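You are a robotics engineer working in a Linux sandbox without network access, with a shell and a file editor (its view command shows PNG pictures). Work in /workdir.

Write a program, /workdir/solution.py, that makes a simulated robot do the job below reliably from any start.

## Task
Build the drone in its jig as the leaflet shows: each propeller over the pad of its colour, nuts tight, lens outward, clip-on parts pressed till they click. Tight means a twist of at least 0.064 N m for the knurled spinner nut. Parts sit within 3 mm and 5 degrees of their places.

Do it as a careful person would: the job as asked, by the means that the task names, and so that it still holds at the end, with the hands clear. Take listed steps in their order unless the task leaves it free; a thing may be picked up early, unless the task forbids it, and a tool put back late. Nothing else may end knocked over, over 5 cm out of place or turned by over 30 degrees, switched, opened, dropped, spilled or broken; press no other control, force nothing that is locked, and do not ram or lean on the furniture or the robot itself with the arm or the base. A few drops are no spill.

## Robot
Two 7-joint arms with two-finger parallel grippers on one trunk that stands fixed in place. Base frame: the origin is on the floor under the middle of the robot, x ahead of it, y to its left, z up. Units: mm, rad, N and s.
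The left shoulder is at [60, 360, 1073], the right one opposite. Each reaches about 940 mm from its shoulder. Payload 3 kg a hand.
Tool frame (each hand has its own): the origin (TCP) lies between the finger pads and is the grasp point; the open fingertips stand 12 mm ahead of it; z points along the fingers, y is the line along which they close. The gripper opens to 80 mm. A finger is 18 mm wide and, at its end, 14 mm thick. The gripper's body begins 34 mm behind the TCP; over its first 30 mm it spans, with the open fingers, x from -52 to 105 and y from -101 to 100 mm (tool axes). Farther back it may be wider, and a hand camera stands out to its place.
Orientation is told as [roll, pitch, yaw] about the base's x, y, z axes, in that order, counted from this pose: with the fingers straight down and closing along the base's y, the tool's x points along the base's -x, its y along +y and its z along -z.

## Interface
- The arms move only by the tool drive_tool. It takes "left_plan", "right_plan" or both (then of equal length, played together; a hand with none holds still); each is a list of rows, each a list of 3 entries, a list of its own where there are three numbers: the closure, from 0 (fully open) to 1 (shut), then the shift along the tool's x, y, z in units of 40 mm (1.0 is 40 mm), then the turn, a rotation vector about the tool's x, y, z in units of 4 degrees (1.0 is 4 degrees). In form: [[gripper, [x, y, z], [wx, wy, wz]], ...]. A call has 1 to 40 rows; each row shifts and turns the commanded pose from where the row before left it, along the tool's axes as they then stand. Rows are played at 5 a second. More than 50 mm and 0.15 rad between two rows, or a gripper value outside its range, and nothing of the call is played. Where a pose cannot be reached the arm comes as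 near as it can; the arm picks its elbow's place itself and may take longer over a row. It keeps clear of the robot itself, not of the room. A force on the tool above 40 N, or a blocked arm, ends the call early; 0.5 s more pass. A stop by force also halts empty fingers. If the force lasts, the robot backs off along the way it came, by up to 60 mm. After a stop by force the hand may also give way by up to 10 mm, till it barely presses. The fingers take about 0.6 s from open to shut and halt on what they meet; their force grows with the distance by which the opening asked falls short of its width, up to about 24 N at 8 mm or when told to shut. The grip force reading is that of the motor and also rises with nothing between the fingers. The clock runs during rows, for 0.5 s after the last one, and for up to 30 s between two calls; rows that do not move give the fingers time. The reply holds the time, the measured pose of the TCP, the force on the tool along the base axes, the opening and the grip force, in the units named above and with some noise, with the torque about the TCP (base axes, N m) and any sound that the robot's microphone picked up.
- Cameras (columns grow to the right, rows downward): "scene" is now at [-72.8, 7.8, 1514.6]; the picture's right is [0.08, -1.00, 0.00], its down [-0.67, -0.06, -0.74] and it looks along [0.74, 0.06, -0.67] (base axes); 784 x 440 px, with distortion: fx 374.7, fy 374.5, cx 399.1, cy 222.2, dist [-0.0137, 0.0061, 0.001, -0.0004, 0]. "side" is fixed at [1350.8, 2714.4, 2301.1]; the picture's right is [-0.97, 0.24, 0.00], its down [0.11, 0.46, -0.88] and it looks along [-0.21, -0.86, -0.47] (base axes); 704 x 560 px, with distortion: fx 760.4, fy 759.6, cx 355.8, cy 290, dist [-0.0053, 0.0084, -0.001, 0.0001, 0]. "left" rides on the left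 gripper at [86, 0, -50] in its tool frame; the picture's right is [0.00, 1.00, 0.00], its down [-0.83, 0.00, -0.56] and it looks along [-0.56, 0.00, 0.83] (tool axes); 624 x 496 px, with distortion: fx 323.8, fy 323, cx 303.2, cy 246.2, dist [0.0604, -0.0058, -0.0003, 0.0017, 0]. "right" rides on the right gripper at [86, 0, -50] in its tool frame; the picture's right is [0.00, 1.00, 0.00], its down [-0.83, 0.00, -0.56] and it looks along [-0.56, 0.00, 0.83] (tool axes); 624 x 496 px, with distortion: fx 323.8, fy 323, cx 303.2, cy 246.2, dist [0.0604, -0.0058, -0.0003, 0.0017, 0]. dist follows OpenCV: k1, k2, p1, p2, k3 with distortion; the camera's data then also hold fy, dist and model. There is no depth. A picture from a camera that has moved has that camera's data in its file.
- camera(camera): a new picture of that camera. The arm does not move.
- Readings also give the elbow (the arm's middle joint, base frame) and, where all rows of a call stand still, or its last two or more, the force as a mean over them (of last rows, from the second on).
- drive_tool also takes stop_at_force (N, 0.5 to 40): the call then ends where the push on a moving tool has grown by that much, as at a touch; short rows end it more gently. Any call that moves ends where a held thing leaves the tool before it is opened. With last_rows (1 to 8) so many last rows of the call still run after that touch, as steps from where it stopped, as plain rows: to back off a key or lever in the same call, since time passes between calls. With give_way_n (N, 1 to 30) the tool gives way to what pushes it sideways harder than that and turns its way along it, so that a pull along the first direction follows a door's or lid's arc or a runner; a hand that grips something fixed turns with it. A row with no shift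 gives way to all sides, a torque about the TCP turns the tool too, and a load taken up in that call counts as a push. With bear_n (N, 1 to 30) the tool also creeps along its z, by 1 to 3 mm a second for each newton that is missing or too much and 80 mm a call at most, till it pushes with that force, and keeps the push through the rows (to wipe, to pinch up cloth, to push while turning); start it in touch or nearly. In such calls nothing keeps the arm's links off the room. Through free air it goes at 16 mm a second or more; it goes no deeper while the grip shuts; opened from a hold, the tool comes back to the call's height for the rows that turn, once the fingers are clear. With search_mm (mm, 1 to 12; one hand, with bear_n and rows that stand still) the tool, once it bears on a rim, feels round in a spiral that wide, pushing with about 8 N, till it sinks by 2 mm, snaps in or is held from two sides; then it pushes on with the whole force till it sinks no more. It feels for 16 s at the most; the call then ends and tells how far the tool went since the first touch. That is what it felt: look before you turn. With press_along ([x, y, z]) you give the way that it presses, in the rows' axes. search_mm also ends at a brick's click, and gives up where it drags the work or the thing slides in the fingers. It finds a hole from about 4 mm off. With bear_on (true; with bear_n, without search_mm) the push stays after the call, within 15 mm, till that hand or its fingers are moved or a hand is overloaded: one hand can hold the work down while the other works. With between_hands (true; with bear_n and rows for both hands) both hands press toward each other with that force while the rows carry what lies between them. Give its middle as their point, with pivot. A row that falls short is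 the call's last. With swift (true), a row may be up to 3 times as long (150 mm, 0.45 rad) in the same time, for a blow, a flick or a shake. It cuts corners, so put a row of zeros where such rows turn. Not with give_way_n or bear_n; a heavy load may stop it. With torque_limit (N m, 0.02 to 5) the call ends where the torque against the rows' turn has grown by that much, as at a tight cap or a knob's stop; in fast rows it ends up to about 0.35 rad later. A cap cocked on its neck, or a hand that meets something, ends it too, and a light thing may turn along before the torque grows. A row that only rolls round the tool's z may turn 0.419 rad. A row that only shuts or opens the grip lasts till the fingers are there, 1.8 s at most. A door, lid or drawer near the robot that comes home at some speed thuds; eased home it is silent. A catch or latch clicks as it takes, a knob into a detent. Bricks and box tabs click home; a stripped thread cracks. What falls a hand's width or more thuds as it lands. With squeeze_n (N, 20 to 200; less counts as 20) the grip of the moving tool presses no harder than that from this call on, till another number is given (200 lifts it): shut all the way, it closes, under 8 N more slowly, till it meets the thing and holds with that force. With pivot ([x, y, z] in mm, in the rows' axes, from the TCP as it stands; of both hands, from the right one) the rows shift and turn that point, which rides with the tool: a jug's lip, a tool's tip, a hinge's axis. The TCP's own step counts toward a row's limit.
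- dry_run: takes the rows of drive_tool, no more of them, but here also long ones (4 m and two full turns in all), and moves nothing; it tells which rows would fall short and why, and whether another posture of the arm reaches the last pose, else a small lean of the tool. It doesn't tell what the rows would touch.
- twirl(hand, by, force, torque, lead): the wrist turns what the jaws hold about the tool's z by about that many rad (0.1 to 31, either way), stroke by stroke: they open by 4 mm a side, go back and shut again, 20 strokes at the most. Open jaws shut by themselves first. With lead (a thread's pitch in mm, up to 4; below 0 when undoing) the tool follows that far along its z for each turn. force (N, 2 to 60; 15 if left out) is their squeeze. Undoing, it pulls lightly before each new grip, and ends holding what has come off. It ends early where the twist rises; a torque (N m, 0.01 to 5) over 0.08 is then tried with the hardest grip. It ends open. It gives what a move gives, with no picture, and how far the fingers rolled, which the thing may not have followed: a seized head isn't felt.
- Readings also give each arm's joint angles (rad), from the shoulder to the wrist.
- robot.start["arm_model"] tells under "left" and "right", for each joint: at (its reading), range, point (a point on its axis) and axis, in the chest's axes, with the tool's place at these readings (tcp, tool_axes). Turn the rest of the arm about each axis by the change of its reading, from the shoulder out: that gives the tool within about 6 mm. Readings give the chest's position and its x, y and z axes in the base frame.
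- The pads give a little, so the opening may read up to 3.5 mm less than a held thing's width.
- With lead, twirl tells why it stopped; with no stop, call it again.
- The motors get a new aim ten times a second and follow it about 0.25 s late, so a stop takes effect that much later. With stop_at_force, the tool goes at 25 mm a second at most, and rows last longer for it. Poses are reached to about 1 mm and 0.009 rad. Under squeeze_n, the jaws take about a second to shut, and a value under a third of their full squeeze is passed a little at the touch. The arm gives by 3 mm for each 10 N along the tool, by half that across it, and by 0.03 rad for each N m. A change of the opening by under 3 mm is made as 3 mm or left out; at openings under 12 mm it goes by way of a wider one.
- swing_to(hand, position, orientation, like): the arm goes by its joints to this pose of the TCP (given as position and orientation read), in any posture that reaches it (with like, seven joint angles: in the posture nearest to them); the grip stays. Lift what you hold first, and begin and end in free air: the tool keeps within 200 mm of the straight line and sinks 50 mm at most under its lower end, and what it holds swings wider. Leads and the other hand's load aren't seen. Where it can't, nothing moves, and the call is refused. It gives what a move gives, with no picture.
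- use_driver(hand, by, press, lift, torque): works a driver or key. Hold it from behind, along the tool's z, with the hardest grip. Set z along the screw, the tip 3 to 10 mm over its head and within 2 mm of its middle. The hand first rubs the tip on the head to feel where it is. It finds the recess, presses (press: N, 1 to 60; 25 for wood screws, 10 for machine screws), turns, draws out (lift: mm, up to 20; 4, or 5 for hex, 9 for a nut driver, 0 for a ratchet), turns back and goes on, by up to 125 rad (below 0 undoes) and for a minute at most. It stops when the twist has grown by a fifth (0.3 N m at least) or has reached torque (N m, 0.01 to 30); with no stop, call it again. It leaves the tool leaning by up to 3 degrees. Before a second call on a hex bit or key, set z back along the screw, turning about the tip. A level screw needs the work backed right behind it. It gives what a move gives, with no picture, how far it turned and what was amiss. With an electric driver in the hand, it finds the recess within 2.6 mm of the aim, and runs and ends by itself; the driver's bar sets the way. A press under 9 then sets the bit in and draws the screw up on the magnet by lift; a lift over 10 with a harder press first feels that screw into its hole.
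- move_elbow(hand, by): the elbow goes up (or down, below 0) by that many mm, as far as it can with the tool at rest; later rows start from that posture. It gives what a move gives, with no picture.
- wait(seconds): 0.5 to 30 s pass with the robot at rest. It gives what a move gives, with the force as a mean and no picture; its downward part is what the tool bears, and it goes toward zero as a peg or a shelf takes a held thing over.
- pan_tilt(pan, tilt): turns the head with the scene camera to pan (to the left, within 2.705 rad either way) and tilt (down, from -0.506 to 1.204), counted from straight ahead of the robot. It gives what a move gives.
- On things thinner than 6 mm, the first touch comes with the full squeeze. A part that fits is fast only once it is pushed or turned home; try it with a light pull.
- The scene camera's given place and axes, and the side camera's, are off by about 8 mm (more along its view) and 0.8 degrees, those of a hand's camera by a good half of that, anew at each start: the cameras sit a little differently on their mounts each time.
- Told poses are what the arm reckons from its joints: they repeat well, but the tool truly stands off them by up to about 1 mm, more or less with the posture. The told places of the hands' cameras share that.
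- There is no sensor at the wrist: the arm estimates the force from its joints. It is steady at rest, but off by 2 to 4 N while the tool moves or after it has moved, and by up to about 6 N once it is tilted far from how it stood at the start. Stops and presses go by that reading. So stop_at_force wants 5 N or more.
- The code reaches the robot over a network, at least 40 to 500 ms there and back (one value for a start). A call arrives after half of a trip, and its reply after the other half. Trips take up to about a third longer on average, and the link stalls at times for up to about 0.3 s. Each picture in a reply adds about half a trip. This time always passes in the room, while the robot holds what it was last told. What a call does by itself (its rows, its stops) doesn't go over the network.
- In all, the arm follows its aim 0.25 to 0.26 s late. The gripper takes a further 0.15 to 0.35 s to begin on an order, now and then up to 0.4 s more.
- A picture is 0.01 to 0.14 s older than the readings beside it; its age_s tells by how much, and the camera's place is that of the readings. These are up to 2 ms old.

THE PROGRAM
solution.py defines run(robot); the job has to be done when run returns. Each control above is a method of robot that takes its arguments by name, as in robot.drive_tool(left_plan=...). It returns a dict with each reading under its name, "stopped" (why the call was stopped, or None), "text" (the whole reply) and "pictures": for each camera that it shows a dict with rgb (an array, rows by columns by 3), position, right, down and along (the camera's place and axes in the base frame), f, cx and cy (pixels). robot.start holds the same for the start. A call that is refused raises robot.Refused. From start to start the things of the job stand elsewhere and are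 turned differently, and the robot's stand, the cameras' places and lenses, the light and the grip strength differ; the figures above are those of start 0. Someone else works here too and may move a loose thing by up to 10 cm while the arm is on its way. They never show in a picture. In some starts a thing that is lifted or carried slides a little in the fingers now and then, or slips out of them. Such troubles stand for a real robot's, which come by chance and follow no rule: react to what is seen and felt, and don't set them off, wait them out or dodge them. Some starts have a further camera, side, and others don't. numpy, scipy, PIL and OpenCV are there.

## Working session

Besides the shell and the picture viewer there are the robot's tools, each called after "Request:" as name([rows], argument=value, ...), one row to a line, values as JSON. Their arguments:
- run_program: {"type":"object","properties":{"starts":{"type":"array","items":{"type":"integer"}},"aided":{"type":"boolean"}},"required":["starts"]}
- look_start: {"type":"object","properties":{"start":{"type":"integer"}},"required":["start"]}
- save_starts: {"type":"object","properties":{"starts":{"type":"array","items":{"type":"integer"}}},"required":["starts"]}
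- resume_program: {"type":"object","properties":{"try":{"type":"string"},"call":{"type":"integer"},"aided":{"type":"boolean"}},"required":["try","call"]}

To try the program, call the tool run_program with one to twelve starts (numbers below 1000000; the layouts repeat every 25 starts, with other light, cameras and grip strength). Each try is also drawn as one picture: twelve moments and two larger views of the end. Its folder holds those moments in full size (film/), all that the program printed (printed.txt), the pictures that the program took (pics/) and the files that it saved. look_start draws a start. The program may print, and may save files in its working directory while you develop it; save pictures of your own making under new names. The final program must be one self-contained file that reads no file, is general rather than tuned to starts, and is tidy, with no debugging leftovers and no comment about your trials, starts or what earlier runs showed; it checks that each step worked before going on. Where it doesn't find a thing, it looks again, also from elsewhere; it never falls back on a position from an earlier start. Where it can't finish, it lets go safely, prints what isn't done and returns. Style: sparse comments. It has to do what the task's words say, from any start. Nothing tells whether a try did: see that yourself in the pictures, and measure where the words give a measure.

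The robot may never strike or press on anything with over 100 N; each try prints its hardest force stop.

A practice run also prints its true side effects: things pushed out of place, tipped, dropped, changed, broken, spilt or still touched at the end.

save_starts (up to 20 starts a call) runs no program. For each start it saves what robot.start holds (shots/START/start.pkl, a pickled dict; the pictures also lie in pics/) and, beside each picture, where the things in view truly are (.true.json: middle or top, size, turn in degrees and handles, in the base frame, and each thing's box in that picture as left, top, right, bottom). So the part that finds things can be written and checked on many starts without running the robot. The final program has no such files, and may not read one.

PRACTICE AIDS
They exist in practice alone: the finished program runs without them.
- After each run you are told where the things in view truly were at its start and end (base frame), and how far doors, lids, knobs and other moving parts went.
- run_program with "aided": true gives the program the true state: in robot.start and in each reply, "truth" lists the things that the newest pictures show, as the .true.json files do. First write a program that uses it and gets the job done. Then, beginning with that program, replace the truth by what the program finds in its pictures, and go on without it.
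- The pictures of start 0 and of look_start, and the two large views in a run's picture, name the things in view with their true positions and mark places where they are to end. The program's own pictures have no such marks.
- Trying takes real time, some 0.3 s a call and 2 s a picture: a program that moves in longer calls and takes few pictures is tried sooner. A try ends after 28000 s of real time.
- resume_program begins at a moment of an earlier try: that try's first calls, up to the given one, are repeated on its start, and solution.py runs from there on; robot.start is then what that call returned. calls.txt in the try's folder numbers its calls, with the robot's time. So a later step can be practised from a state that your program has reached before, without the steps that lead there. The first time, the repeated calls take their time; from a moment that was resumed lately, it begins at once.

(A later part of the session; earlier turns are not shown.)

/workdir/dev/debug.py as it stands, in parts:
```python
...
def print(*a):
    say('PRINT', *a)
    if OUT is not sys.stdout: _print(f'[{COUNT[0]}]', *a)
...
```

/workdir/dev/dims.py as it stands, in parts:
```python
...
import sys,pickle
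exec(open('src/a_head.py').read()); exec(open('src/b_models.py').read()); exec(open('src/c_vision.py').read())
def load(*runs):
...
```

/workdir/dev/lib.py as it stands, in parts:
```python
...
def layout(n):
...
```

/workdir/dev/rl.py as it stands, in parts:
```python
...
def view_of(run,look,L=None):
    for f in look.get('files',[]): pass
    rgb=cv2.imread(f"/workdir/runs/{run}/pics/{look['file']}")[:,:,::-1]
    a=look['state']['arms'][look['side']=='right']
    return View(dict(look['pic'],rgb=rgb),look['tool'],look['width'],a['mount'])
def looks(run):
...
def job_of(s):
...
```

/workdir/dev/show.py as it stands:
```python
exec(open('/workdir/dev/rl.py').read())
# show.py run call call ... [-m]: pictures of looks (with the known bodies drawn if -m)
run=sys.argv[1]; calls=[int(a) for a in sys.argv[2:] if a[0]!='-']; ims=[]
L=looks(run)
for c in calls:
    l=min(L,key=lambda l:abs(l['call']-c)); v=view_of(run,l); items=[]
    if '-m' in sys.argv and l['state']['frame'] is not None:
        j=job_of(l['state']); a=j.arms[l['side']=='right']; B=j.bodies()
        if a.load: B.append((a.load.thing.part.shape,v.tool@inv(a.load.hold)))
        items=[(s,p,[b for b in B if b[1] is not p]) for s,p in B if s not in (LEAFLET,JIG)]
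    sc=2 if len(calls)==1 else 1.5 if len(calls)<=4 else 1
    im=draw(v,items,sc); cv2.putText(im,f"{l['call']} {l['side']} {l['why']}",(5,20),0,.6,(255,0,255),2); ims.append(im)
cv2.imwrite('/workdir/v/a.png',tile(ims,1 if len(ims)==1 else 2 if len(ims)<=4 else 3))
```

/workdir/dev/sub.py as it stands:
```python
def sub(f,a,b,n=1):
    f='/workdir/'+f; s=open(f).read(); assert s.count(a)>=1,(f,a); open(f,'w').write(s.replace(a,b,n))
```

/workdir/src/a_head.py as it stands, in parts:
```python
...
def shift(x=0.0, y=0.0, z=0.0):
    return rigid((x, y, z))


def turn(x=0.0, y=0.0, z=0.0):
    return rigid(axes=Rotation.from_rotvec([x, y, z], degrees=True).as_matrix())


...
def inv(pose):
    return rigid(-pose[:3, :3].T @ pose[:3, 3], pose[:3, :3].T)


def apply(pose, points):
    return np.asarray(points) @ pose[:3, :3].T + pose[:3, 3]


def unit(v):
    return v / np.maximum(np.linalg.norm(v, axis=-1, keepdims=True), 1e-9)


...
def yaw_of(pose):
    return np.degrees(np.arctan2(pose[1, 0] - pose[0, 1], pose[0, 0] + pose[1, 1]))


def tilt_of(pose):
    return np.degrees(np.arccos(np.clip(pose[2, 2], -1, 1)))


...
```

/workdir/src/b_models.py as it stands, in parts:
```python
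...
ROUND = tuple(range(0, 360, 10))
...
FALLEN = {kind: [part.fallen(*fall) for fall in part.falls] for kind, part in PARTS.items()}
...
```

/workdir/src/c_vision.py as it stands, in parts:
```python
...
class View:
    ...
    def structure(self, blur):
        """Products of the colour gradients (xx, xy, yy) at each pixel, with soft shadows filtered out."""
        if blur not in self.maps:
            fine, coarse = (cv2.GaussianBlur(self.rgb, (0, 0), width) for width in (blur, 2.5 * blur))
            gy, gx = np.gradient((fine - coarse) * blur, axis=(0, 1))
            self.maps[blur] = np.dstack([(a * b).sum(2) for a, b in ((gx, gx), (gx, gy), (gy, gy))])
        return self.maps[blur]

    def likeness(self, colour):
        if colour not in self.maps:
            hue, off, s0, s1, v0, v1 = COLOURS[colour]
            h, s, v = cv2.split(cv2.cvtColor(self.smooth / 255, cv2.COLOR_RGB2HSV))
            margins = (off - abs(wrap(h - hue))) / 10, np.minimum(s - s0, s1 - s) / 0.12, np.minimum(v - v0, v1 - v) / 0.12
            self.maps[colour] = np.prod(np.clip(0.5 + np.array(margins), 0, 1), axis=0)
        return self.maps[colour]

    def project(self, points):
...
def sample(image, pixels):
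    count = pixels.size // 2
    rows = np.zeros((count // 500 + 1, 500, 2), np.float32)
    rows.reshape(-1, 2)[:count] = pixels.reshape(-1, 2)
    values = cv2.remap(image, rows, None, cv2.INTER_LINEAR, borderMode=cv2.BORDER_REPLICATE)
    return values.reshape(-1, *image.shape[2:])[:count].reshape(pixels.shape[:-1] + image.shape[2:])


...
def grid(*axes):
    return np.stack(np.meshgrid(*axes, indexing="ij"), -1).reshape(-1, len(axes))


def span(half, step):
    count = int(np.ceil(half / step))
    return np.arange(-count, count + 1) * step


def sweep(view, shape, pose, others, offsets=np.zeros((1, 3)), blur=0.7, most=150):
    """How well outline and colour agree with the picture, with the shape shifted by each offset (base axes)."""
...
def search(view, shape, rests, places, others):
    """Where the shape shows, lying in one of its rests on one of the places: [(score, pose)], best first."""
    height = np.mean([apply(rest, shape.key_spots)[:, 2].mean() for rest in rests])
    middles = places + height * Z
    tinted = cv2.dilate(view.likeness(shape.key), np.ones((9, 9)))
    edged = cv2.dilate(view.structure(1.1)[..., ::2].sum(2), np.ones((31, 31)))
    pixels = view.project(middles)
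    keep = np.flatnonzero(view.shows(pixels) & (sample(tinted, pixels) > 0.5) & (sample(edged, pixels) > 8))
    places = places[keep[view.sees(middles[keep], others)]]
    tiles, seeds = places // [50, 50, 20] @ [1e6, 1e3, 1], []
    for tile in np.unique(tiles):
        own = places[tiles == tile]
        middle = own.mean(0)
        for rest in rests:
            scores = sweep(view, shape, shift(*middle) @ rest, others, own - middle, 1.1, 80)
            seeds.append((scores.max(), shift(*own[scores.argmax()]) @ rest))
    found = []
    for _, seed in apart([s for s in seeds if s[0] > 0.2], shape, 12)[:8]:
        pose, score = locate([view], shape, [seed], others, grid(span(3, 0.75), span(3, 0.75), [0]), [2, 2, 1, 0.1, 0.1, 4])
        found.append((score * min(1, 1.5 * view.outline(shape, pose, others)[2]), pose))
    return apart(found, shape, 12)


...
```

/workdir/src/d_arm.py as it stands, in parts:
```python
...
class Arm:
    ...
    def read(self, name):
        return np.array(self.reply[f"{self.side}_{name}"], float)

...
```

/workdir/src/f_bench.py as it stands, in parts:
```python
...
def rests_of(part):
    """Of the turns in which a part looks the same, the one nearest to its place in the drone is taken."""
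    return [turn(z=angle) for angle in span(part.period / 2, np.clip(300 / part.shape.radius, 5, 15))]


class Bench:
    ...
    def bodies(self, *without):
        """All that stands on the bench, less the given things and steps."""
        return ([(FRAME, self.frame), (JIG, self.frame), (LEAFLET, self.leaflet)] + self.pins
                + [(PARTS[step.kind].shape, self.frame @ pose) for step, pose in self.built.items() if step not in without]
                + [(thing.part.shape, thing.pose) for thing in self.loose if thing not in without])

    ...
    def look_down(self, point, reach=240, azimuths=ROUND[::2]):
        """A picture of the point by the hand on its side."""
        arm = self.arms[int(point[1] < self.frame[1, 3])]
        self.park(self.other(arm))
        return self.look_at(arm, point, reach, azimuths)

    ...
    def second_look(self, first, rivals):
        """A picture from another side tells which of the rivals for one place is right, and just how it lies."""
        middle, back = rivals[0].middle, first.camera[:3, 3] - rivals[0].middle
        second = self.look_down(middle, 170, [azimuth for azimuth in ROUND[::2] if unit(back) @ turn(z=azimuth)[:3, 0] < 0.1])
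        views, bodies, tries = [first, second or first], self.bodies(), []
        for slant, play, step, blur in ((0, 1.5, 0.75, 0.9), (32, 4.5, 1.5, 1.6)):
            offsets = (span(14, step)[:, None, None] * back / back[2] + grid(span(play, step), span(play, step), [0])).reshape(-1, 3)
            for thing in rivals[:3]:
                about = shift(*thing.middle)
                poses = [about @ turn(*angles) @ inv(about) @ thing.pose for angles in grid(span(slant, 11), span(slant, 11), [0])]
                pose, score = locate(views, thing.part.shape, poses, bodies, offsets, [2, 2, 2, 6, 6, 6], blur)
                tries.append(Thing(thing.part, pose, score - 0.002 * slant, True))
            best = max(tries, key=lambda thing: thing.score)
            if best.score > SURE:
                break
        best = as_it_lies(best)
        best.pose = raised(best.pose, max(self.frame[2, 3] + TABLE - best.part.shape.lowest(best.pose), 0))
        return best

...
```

```bash
cd /workdir && cat dev/mock.py; cat dev/mk.sh
```

```text
"""Kinematic stand-in for logic tests: python3 dev/mock.py LAYOUT"""
import sys, os
exec(open('/workdir/dev/lib.py').read())
exec(compile(open('/workdir/dev/debug.py').read(),'debug','exec'))
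RGB=dict(tip=(150,150,150),orange=(235,130,35),teal=(40,150,165),yellow=(230,205,40),red=(150,25,25),blue=(30,60,150),purple=(90,55,140),green=(30,110,55),white=(235,235,235),black=(35,35,38),steel=(125,122,120),brass=(190,160,80),grey=(90,90,95),hole=(8,8,8),grommet=(200,200,130),pad=(50,50,50),mat=(175,175,180))
INTR=dict(f=323.8,fy=323,cx=303.2,cy=246.2,dist=[0.0604,-0.0058,-0.0003,0.0017,0])
class Refused(Exception): pass
class Mock:
    Refused=Refused
    def __init__(s,n):
        s.F=shift(769.8,62.3,782); s.L=pickle.load(open('/workdir/dev/lay.pkl','rb'))[n][1]; s.things=[dict(kind=k,pose=P,seat=None,click=False) for k,P in layout(n)]
        st=pickle.load(open(f'/workdir/shots/{n}/start.pkl','rb'))
        s.aim={h:shift(*st[h+'_position'])@DOWN for h in M0}; s.pose=dict(s.aim); s.w={h:80. for h in M0}; s.held={h:None for h in M0}; s.t=0; s.f={h:0 for h in M0}; s.hook=None
        v=View(dict(INTR,rgb=np.zeros((496,624,3)) ),np.eye(4),80,np.eye(4)); s.rays=v.rays(grid(np.arange(496.),np.arange(624.))[:,::-1].copy())
        s.mats=[(Shape([box('mat',330,230,TABLE,MAT,(-20,y))]),s.F) for y in (260,-260)]
        s.start=s.reply()
    def reply(s,**k):
        r=dict(stopped=None,text='',clock=s.t,pictures={}); r.update(k)
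        for h in M0:
            r[h+'_position']=s.pose[h][:3,3]+np.random.randn(3)*.1; r[h+'_orientation']=Rotation.from_matrix((s.pose[h]@inv(DOWN))[:3,:3]).as_euler('xyz')
            r[h+'_grip_width']=s.w[h]; r[h+'_ft_force']=[0,0,s.f[h]]; r[h+'_grasp_force']=0; r[h+'_joint angles']=[0]*7
        return r
    def floor(s,t,P):
        for st in STEPS:
            if st.kind==t['kind'] and np.linalg.norm((s.F@st.seat-P)[:2,3])<2 and tilt_of(P)<10: 
                return (s.F@st.seat)[2,3]+(t.get('rise',4.3) if st.kind=='nut' else 1.3*(PARTS[st.kind].clicks and not t['click'])),st
        return (748.4 if abs(P[1,3]-62)>145 else 742.7)+P[2,3]-PARTS[t['kind']].shape.lowest(P),None
    def drive_tool(s,left_plan=None,right_plan=None,**k):
        h='left' if left_plan else 'right'; rows=left_plan or right_plan; assert len(rows)<=40; heard=None; s.t+=.7
        for g,d,w in rows:
            assert np.linalg.norm(d)*40<=50 and np.radians(4*np.linalg.norm(w))<=(.419 if abs(w[0])+abs(w[1])<1e-6 else .15),(d,w)
            s.t+=.2; s.aim[h]=s.aim[h]@rigid(np.array(d)*40,turn(*np.array(w)*4)[:3,:3]); P=s.aim[h].copy(); want=80*(1-g); t=s.held[h]; s.f[h]=0
            p=Posture(1 if h=='left' else -1,P[None])
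            if p.spare[0]<-8: print('MOCK posture',h,P[:3,3],p.stretch,p.bend,p.roll)
            if t and want>s.w[h]:
                s.held[h]=None; z,st=s.floor(t,t['pose']); t['seat']=st; Q=t['pose']; R=[np.eye(4)]+[p.rest for p in FALLEN[t['kind']]]
                if not st and Q[2,3]-z>25 and np.random.rand()<.8: Q=Q@rigid(axes=R[np.random.randint(len(R))][:3,:3]); Q=nudge_about(Q,[0,0,0,0,0,np.random.rand()*360])
                up=Q[2,:3].copy(); per=PARTS[t['kind']].period or 5; ups=np.array([r[2,:3]@turn(z=a)[:3,:3] for r in R for a in np.arange(0,360,per)]); want_up=Q[:3,:3]@ups[(ups@up).argmax()]
                Q=rigid(Q[:3,3],Rotation.align_vectors([Z],[want_up])[0].as_matrix()@Q[:3,:3]); z,_=s.floor(t,Q)
                t['pose']=rigid([*(s.F@st.seat if st else Q)[:2,3],z],Q[:3,:3]); t=None; s.aim[h]=P=s.pose[h]
            if t:
                Q=P@t['rel']; z,st=s.floor(t,Q)
                if st and st.kind=='nut' and t['seat']:
                    t['rise']=max(t.get('rise',4.3)+wrap(yaw_of(Q)-yaw_of(t['pose']))*.8/360,0)
                if Q[2,3]<z:
                    s.f[h]=1.5*(z-Q[2,3]); P=raised(P,z-Q[2,3])
                    if st and PARTS[st.kind].clicks and not t['click'] and s.f[h]>18: t['click']=True; heard='snap'
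                t['pose']=P@t['rel']
            elif want<s.w[h]:
                s.t+=.5; s.w[h]=want
                for t in s.things:
                    c=apply(inv(t['pose'])@P,PAD_MIDDLE*Z); part=PARTS[t['kind']]
                    q=apply(inv(P)@t['pose'],part.shape.points); q=q[(abs(q[:,0])<8.7)&(q[:,2]>-5.2)&(q[:,2]<12)&(abs(q[:,1])<34)]
                    if want==0 and len(q) and q[:,1].min()<0<q[:,1].max() and (not t['seat'] or t['kind']=='nut'):
                        s.w[h]=(14 if 'prop' in t['kind'] else np.ptp(q[:,1]))-.5; s.held[h]=t; t['rel']=inv(P)@t['pose']
            else: s.t+=.4*(want>s.w[h]); s.w[h]=want
            s.pose[h]=P
            for t in s.things:
                if s.w[h]==0 and t['seat'] and 'prop' in t['kind']:
                    for _ in range(20):
                        q=apply(inv(t['pose'])@P,grid([-8.65,0,8.65],[-14,-7,0,7,14],np.arange(-6,12.1,1))); q=q[(abs(q[:,2]-5)<1)&(abs(q[:,1])<63)&(abs(q[:,0])<7.4)]
                        if len(q): t['pose']=t['pose']@turn(z=.5*np.sign(q[0,0]*q[0,1]))
            if s.hook and s.hook(s,h): return s.reply(stopped='the held thing left')
        return s.reply(**({'heard':heard} if heard else {}))
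    def dry_run(s,**k): return dict(text='every row is in reach')
    def camera(s,camera):
        C=s.pose[camera]@M0[camera]; eye=C[:3,3]; rays=s.rays@C[:3,:3].T
        depth=np.where(rays[:,2]<-.01,(742.7-eye[2])/np.minimum(rays[:,2],-.01),1e4); col=np.tile([95.,150,125],(len(rays),1))
        for sh,P in s.mats+[(FRAME,s.F),(JIG,s.F),(LEAFLET,s.L),(finger_shape(s.w[camera]),s.pose[camera])]+[(PARTS[t['kind']].shape,t['pose']) for t in s.things]:
            to=apply(P,sh.middle)-eye; near=np.flatnonzero(to@to-(rays@to)**2<sh.radius**2)
            if not len(near): continue
            d,c=sh.cast(apply(inv(P),eye),rays[near]@P[:3,:3]); hit=d<depth[near]; depth[near[hit]]=d[hit]
            for name in np.unique(c[hit]): col[near[hit&(c==name)]]=RGB[name]
        pts=(rays*depth[:,None]).reshape(496,624,3); n=unit(np.cross(*np.gradient(pts,axis=(0,1))))
        im=col.reshape(496,624,3)*(.72+.28*abs(n@unit(np.array([.3,.4,1]))))[...,None]
        im=np.clip(cv2.GaussianBlur(im,(0,0),.7)+np.random.randn(496,624,3)*1.5,0,255).astype(np.uint8); cv2.imwrite('/workdir/v/mock.png',im[:,:,::-1])
        return dict(pictures={camera:dict(INTR,rgb=im)},clock=s.t)
if __name__=='__main__':
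    os.chdir('/tmp'); m=Mock(int(sys.argv[1]))
    if len(sys.argv)>2: exec(open(sys.argv[2]).read())
    m.start['pictures']=m.camera('left')['pictures']; run(m)
    for t in m.things: _print(t['kind'],round(tilt_of(t['pose'])),t['seat'] and t['seat'].name,t['click'],t.get('rise'))
#!/bin/bash
# mk.sh: debug build; mk.sh final: clean build
cd /workdir; if [ "$1" = final ]; then cat src/*.py > solution.py; else cat src/*.py dev/debug.py $1 > solution.py; fi; python3 -m py_compile solution.py
```

```bash
cd /workdir && export OMP_NUM_THREADS=1 && cat > /tmp/stop.py <<'E'
STOP_AFTER='install battery'
ATTEMPTS=1
E
(timeout 500 python3 dev/mock.py 3 /tmp/stop.py 2>&1 | cut -c1-260 | grep -v '^\[.*\]   \(frame\|load\|lower\|sight\|took\)' | head -40); python3 - <<'E'
exec(open('/workdir/dev/lib.py').read())
for k,P in layout(3): print(k,P[:3,3].round(1),round(yaw_of(P)))
E
```

```text
[  20     39]  bearings [769.72  62.37 781.92] [array([ 2.56, -2.11,  3.54,  0.17, -0.07,  0.34]), array([ 4.69,  1.5 ,  1.01,  0.31, -0.46, -0.27])] [1004.99  223.41  743.06]
[  29     55]   stock [('teal propeller', 0.75), ('orange propeller', 0.7), ('nut', 0.68), ('teal propeller', 0.68), ('nut', 0.65), ('nut', 0.57), ('orange propeller', 0.73), ('nut', 0.68), ('motor', 0.77), ('motor', 0.76), ('motor', 0.74), ('motor', 0.73), ('
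[  29     55] == install power board real 24 cpu 25
[  29     55]  take power board right cost 9.9 w38 [ 796.22 -121.06  748.27] az-4 t15 W652 b30 r-149 s11 -> az-0 t15 W687 b42 r-140 s12
[  32     59]   follow power board [ 796.22 -121.06  748.27] [-0.16  0.1  -0.02 -0.    0.   -0.07] 0.64 
[  46     75]   gauge power board [ 0.01  0.04 -0.08  0.    0.    0.01] 0.66
[  46     75] == install flight board real 26 cpu 27
[  46     75]  take flight board right cost 9.9 w38 [ 790.95 -196.06  748.13] az-4 t15 W626 b25 r-155 s10 -> az-0 t15 W686 b43 r-140 s12
[  49     80]   follow flight board [ 790.95 -196.06  748.13] [-0.01  0.27  0.02  0.    0.   -0.03] 0.6 
[  62     96]   gauge flight board [-0.03  0.01 -0.14  0.    0.   -0.01] 0.57
[  62     96] == install nose camera real 28 cpu 29
[  62     96]  take nose camera right cost 6.9 w18.5 [ 651.94 -245.25  748.48] az-3 t0 W524 b29 r-166 s0 -> az-0 t0 W685 b56 r-147 s0
[  65    101]   follow nose camera [ 651.94 -245.25  748.48] [-0.16 -0.11  0.02 -0.    0.   -0.38] 0.76 
[  80    119]     ! drive_tool None snap
[  81    121]   press True 803.9/4 804.0/7 804.1/10 804.0/13 803.8/16 803.9/19 803.8/0
[  84    123]   gauge nose camera [-0.01  0.    0.09  0.    0.    0.01] 0.7
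[  84    123] == install canopy real 30 cpu 30
[  84    123]  take canopy right cost 19.5 w5.8 [ 880.57 -129.78  748.01] az26 t27 W693 b27 r-199 s11 -> az30 t27 W646 b19 r-177 s2
[  87    128]   follow canopy [ 880.57 -129.78  748.01] [ 0.12 -0.33 -0.39  0.   -0.   -0.13] 0.61 
[ 104    147]     ! drive_tool None snap
[ 105    149]   press True 830.8/5 831.1/8 830.7/11 830.8/14 830.9/17 830.8/20 830.8/0
[ 108    152]   gauge canopy [ 0.03 -0.06  0.09  0.    0.   -0.1 ] 0.69
[ 108    152] end real 32 cpu 32
motor 0 None False None
orange propeller 0 None False None
motor 0 None False None
teal propeller 0 None False None
motor 0 None False None
teal propeller 0 None False None
motor 0 None False None
orange propeller 0 None False None
power board 0 power board False None
flight board 0 flight board False None
nut 0 None False None
nut 0 None False None
nut 0 None False None
nut 0 None False None
nose camera 0 nose camera True None
canopy 0 canopy True None
battery 0 None False None
motor [ 657.  -111.   748.3] -4
orange propeller [639.  359.  756.3] 9
motor [ 652.  -176.   748.3] -4
teal propeller [708.  370.  756.3] 9
motor [ 722.  -116.   748.3] -4
teal propeller [777.  381.  756.3] 9
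motor [ 717.  -180.   748.3] -4
orange propeller [846.  392.  756.3] 9
power board [ 796.  -121.   748.3] -4
flight board [ 791.  -196.   748.3] -4
nut [655.  258.  748.3] 9
nut [724.  269.  748.3] 9
nut [793.  280.  748.3] 9
nut [863.  291.  748.3] 9
nose camera [ 651.6 -245.3  748.3] -4
canopy [ 881.  -130.   748.3] -4
battery [ 875.3 -207.5  748.3] -4
antenna [ 845.9 -268.4  748.3] -4
puck [ 727.3 -253.8  748.3] -4
```

```bash
cd /workdir && export OMP_NUM_THREADS=1 && cat dev/t22.py | head -30; python3 dev/show.py 021_start19 97 103 >/dev/null 2>&1; echo ok
```

```text
exec(open('/workdir/dev/rl.py').read())
run='021_start19'; L=looks(run); vs=[view_of(run,[l for l in L if l['call']==c][0]) for c in (97,105,103)]; j=job_of([l for l in L if l['call']==97][0]['state'])
for h,w in itertools.product((23.6,24.2),(41,42.2,43.5)):
    foot = rectangle(-h,h,-h,h)
    sh=Shape([loft("white", [foot, foot, 0.71 * foot], [0, 24.5, 33]), rod("black", 2.9, 33, 37.5), box("hole", w, w, -0.4, 0)], "white").moved(shift(z=37.5)@turn(y=180))
    pose,score=locate(vs,sh,[shift(784,-120,767)@turn(a,b)@turn(z=4)@shift(z=-18.7) for a,b in grid(span(4,2),20+span(6,2))],j.bodies(),grid(span(5,1),span(5,1),span(4,2)),[2,2,2,6,6,6]); print(h,w,pose[:3,3],tilt_of(pose),sh.lowest(pose),score,[sweep(v,sh,pose,j.bodies()).round(2) for v in vs])
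sh.key_spots=sh.key_spots[:0]; print([sweep(v,sh,pose,j.bodies()).round(2) for v in vs])
ok
```

View /workdir/v/a.png

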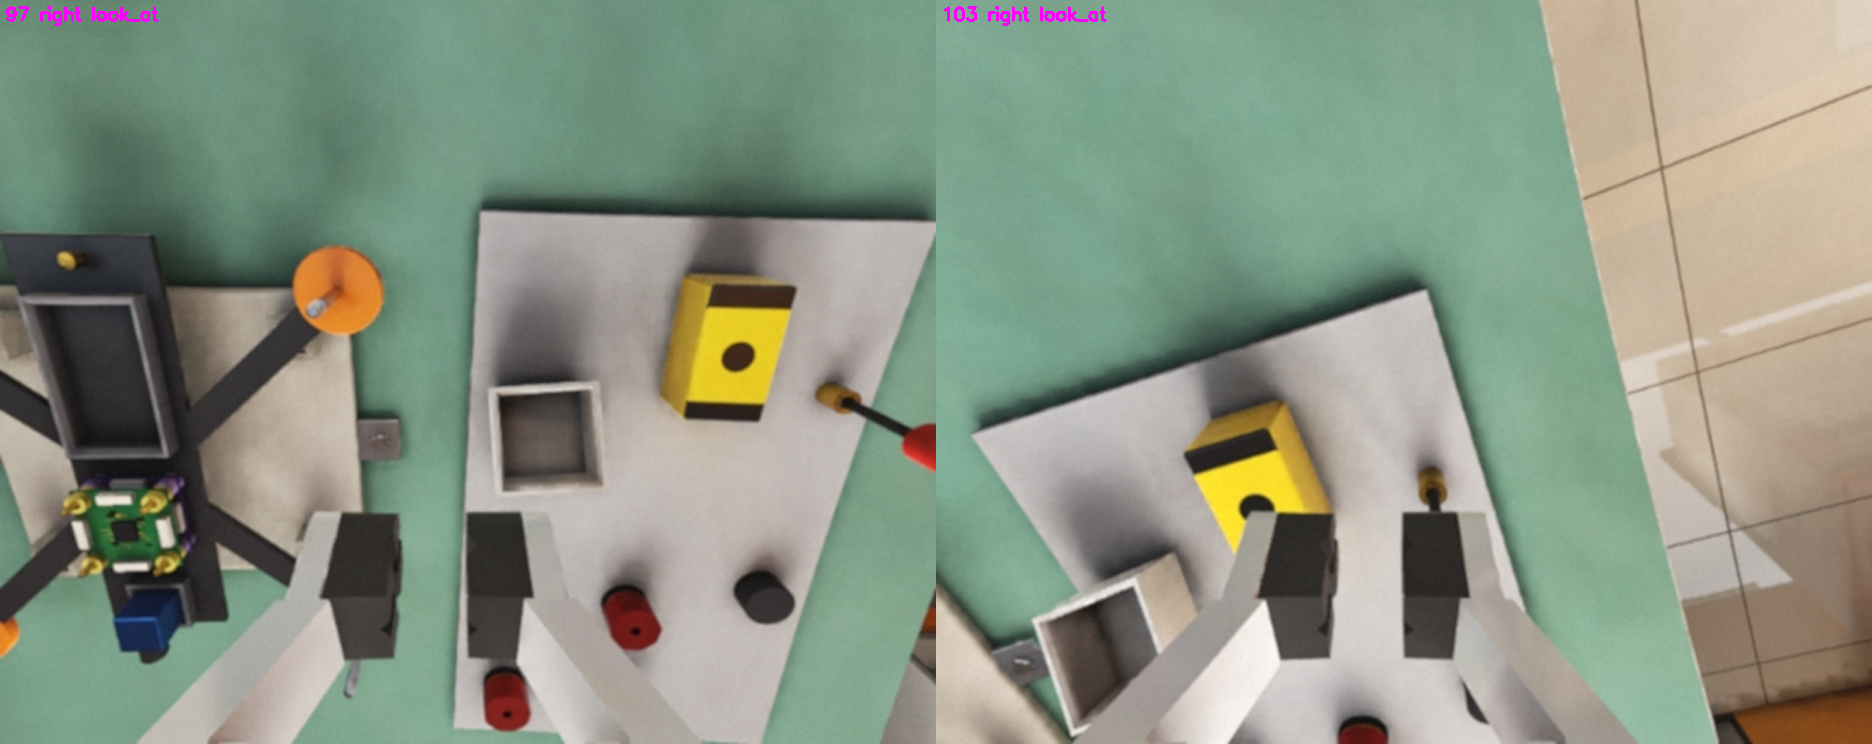

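```bash
cd /workdir && export OMP_NUM_THREADS=1 && cat > dev/t24.py <<'E'
exec(open('/workdir/dev/rl.py').read())
run='021_start19'; L=looks(run); l=[l for l in L if l['call']==97][0]; j=job_of(l['state']); v=view_of(run,l)
part=FALLEN['canopy'][1]; shape=part.shape; rests=rests_of(part); bodies=j.bodies()
h=np.mean([apply(r,shape.key_spots)[:,2].mean() for r in rests]); print(h,len(rests),shape.middle)
px=v.project(np.array([[784,-120,748.4+h]])); print(px, sample(cv2.dilate(v.likeness('white'),np.ones((9,9))),px), sample(cv2.dilate(v.structure(1.1)[...,::2].sum(2),np.ones((31,31))),px))
off=grid(span(20,2),span(20,2),[0])
for r in rests:
    s=sweep(v,shape,shift(784,-120,748.4)@r,bodies,off,1.1,80)
    if s.max()>.2: print(round(yaw_of(r)),s.max().round(2),off[s.argmax()])
E
python3 dev/t24.py
```

```text
23.170791956355757 47 [-2.56  0.   23.28]
[[362.98 292.63]] [0.] [9.53]
174 0.51 [0 4 0]
-178 0.74 [0 2 0]
-170 0.66 [2 0 0]
-162 0.46 [2 4 0]
-154 0.26 [2 0 0]
-97 0.2 [10 -6  0]
-89 0.3 [ 8 -4  0]
-81 0.35 [ 6 -6  0]
-73 0.34 [ 8 -4  0]
-65 0.22 [10 -8  0]
0 0.3 [8 0 0]
8 0.34 [6 2 0]
16 0.2 [4 8 0]
81 0.35 [ 8 12  0]
89 0.44 [ 6 10  0]
97 0.34 [6 8 0]
105 0.24 [ 0 10  0]
154 0.22 [-10  10   0]
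162 0.29 [-8  8  0]
170 0.42 [0 6 0]
178 0.64 [-2  2  0]
-174 0.68 [2 2 0]
```

```bash
cd /workdir && export OMP_NUM_THREADS=1 && cat dev/sub.py && python3 - <<'E'
import sys; sys.path.insert(0,'dev')
from sub import sub
sub('src/c_vision.py','''    tinted = cv2.dilate(view.likeness(shape.key), np.ones((9, 9)))
    edged = cv2.dilate(view.structure(1.1)[..., ::2].sum(2), np.ones((31, 31)))
''','''    hollow = 50 * (shape.key == "white")
    tinted = cv2.dilate(view.likeness(shape.key), np.ones((9 + hollow, 9 + hollow)))
    edged = cv2.dilate(view.structure(1.1)[..., ::2].sum(2), np.ones((31 + hollow // 2, 31 + hollow // 2)))
''')
sub('src/f_bench.py','''        second = self.look_down(middle, 170, [azimuth for azimuth in ROUND[::2] if unit(back) @ turn(z=azimuth)[:3, 0] < 0.1])
        views, bodies, tries = [first, second or first], self.bodies(), []
''','''        sides = sorted(ROUND[::2], key=lambda azimuth: back @ turn(z=azimuth)[:3, 0])
        second = self.look_down(middle, 170, sides[:10]) or self.look_down(middle, 170, sides[10:14]) or self.look_down(middle, 170)
        views, bodies, tries = [first, second or first], self.bodies(), []
''')
E
python3 dev/t23.py
```

```text
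def sub(f,a,b,n=1):
    f='/workdir/'+f; s=open(f).read(); assert s.count(a)>=1,(f,a); open(f,'w').write(s.replace(a,b,n))
021_start19 [('canopy', 156, np.float64(0.53), array([ 786., -119.,  771.])), ('canopy', 90, np.float64(0.42), array([ 865., -112.,  771.])), ('canopy', 90, np.float64(0.35), array([ 859., -263.,  771.])), ('canopy', 90, np.float64(0.24), array([799.,  -7., 771.]))] 30.6472589969635
0.48816977876570267 [ 782.66 -119.1   748.54] 8.537736462515939e-07 156.00000000000003
   canopy right cost 14 w47 back (0,) az-176 t14- -> az-40 t52+ ends tip 90 False 4s
021_start17 [('teal propeller', 45, np.float64(0.47), array([777., 396., 757.]))] 4.090257406234741
0.45151256569357445 [777.3  396.07 748.81] 8.537736462515939e-07 45.00000000000001
   teal propeller left cost 101 w32 back (0,) az139 t0- -> az-45 t0- ends tip 45 False 10s
```

```bash
cd /workdir && export OMP_NUM_THREADS=1 && python3 - <<'E'
import sys; sys.path.insert(0,'dev')
from sub import sub
sub('dev/mock.py',"q=apply(inv(P)@t['pose'],part.shape.points); q=","q=apply(inv(P)@t['pose'],part.shape.points[part.shape.points[:,2]>(33.2 if t['kind']=='canopy' and c[2]>38 and tilt_of(t['pose'])<10 else -9)]); q=")
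E
dev/mk.sh; (timeout 1500 python3 dev/mock.py 3 > /tmp/m3.txt 2>&1 &) ; (timeout 1500 python3 dev/mock.py 7 /workdir/dev/ex22.py > /tmp/m7.txt 2>&1 &); sleep 280; grep -c . /tmp/m3.txt /tmp/m7.txt; grep -h 'PRINT\|CRASH\|FAILED\|DROPPED\|end real\|MOCK' /tmp/m3.txt /tmp/m7.txt | cut -c1-200 | head -50
```

```text
/tmp/m3.txt:331
/tmp/m7.txt:180
[ 594   1355] PRINT The drone is built.
[ 596   1362] end real 99 cpu 98
[  38     68]   DROPPED nose camera row 2 of 16 [-132.14 -276.43   71.88]
[  38     68] PRINT practice drop.
[  75    125]   DROPPED antenna row 3 of 18 [  -4.28 -258.22   84.04]
[  75    125] PRINT practice drop.
[ 130    207]   DROPPED motor row 6 of 11 [ -93.36 -126.19   71.91]
[ 130    207] PRINT practice drop.
[ 197    310]   DROPPED motor row 4 of 13 [-126.38  -74.97   48.62]
[ 197    310] PRINT practice drop.
[ 232    371]   DROPPED teal propeller row 8 of 16 [-46.02  40.06  71.95]
[ 232    371] PRINT practice drop.
[ 263    418]   DROPPED nut row 6 of 20 [-12.22  84.54  72.06]
[ 263    418] PRINT practice drop.
[ 294    467]   DROPPED antenna row 2 of 18 [ -12.55 -264.39  108.05]
[ 294    467] PRINT practice drop.
[ 348    550] end real 102 cpu 101
```

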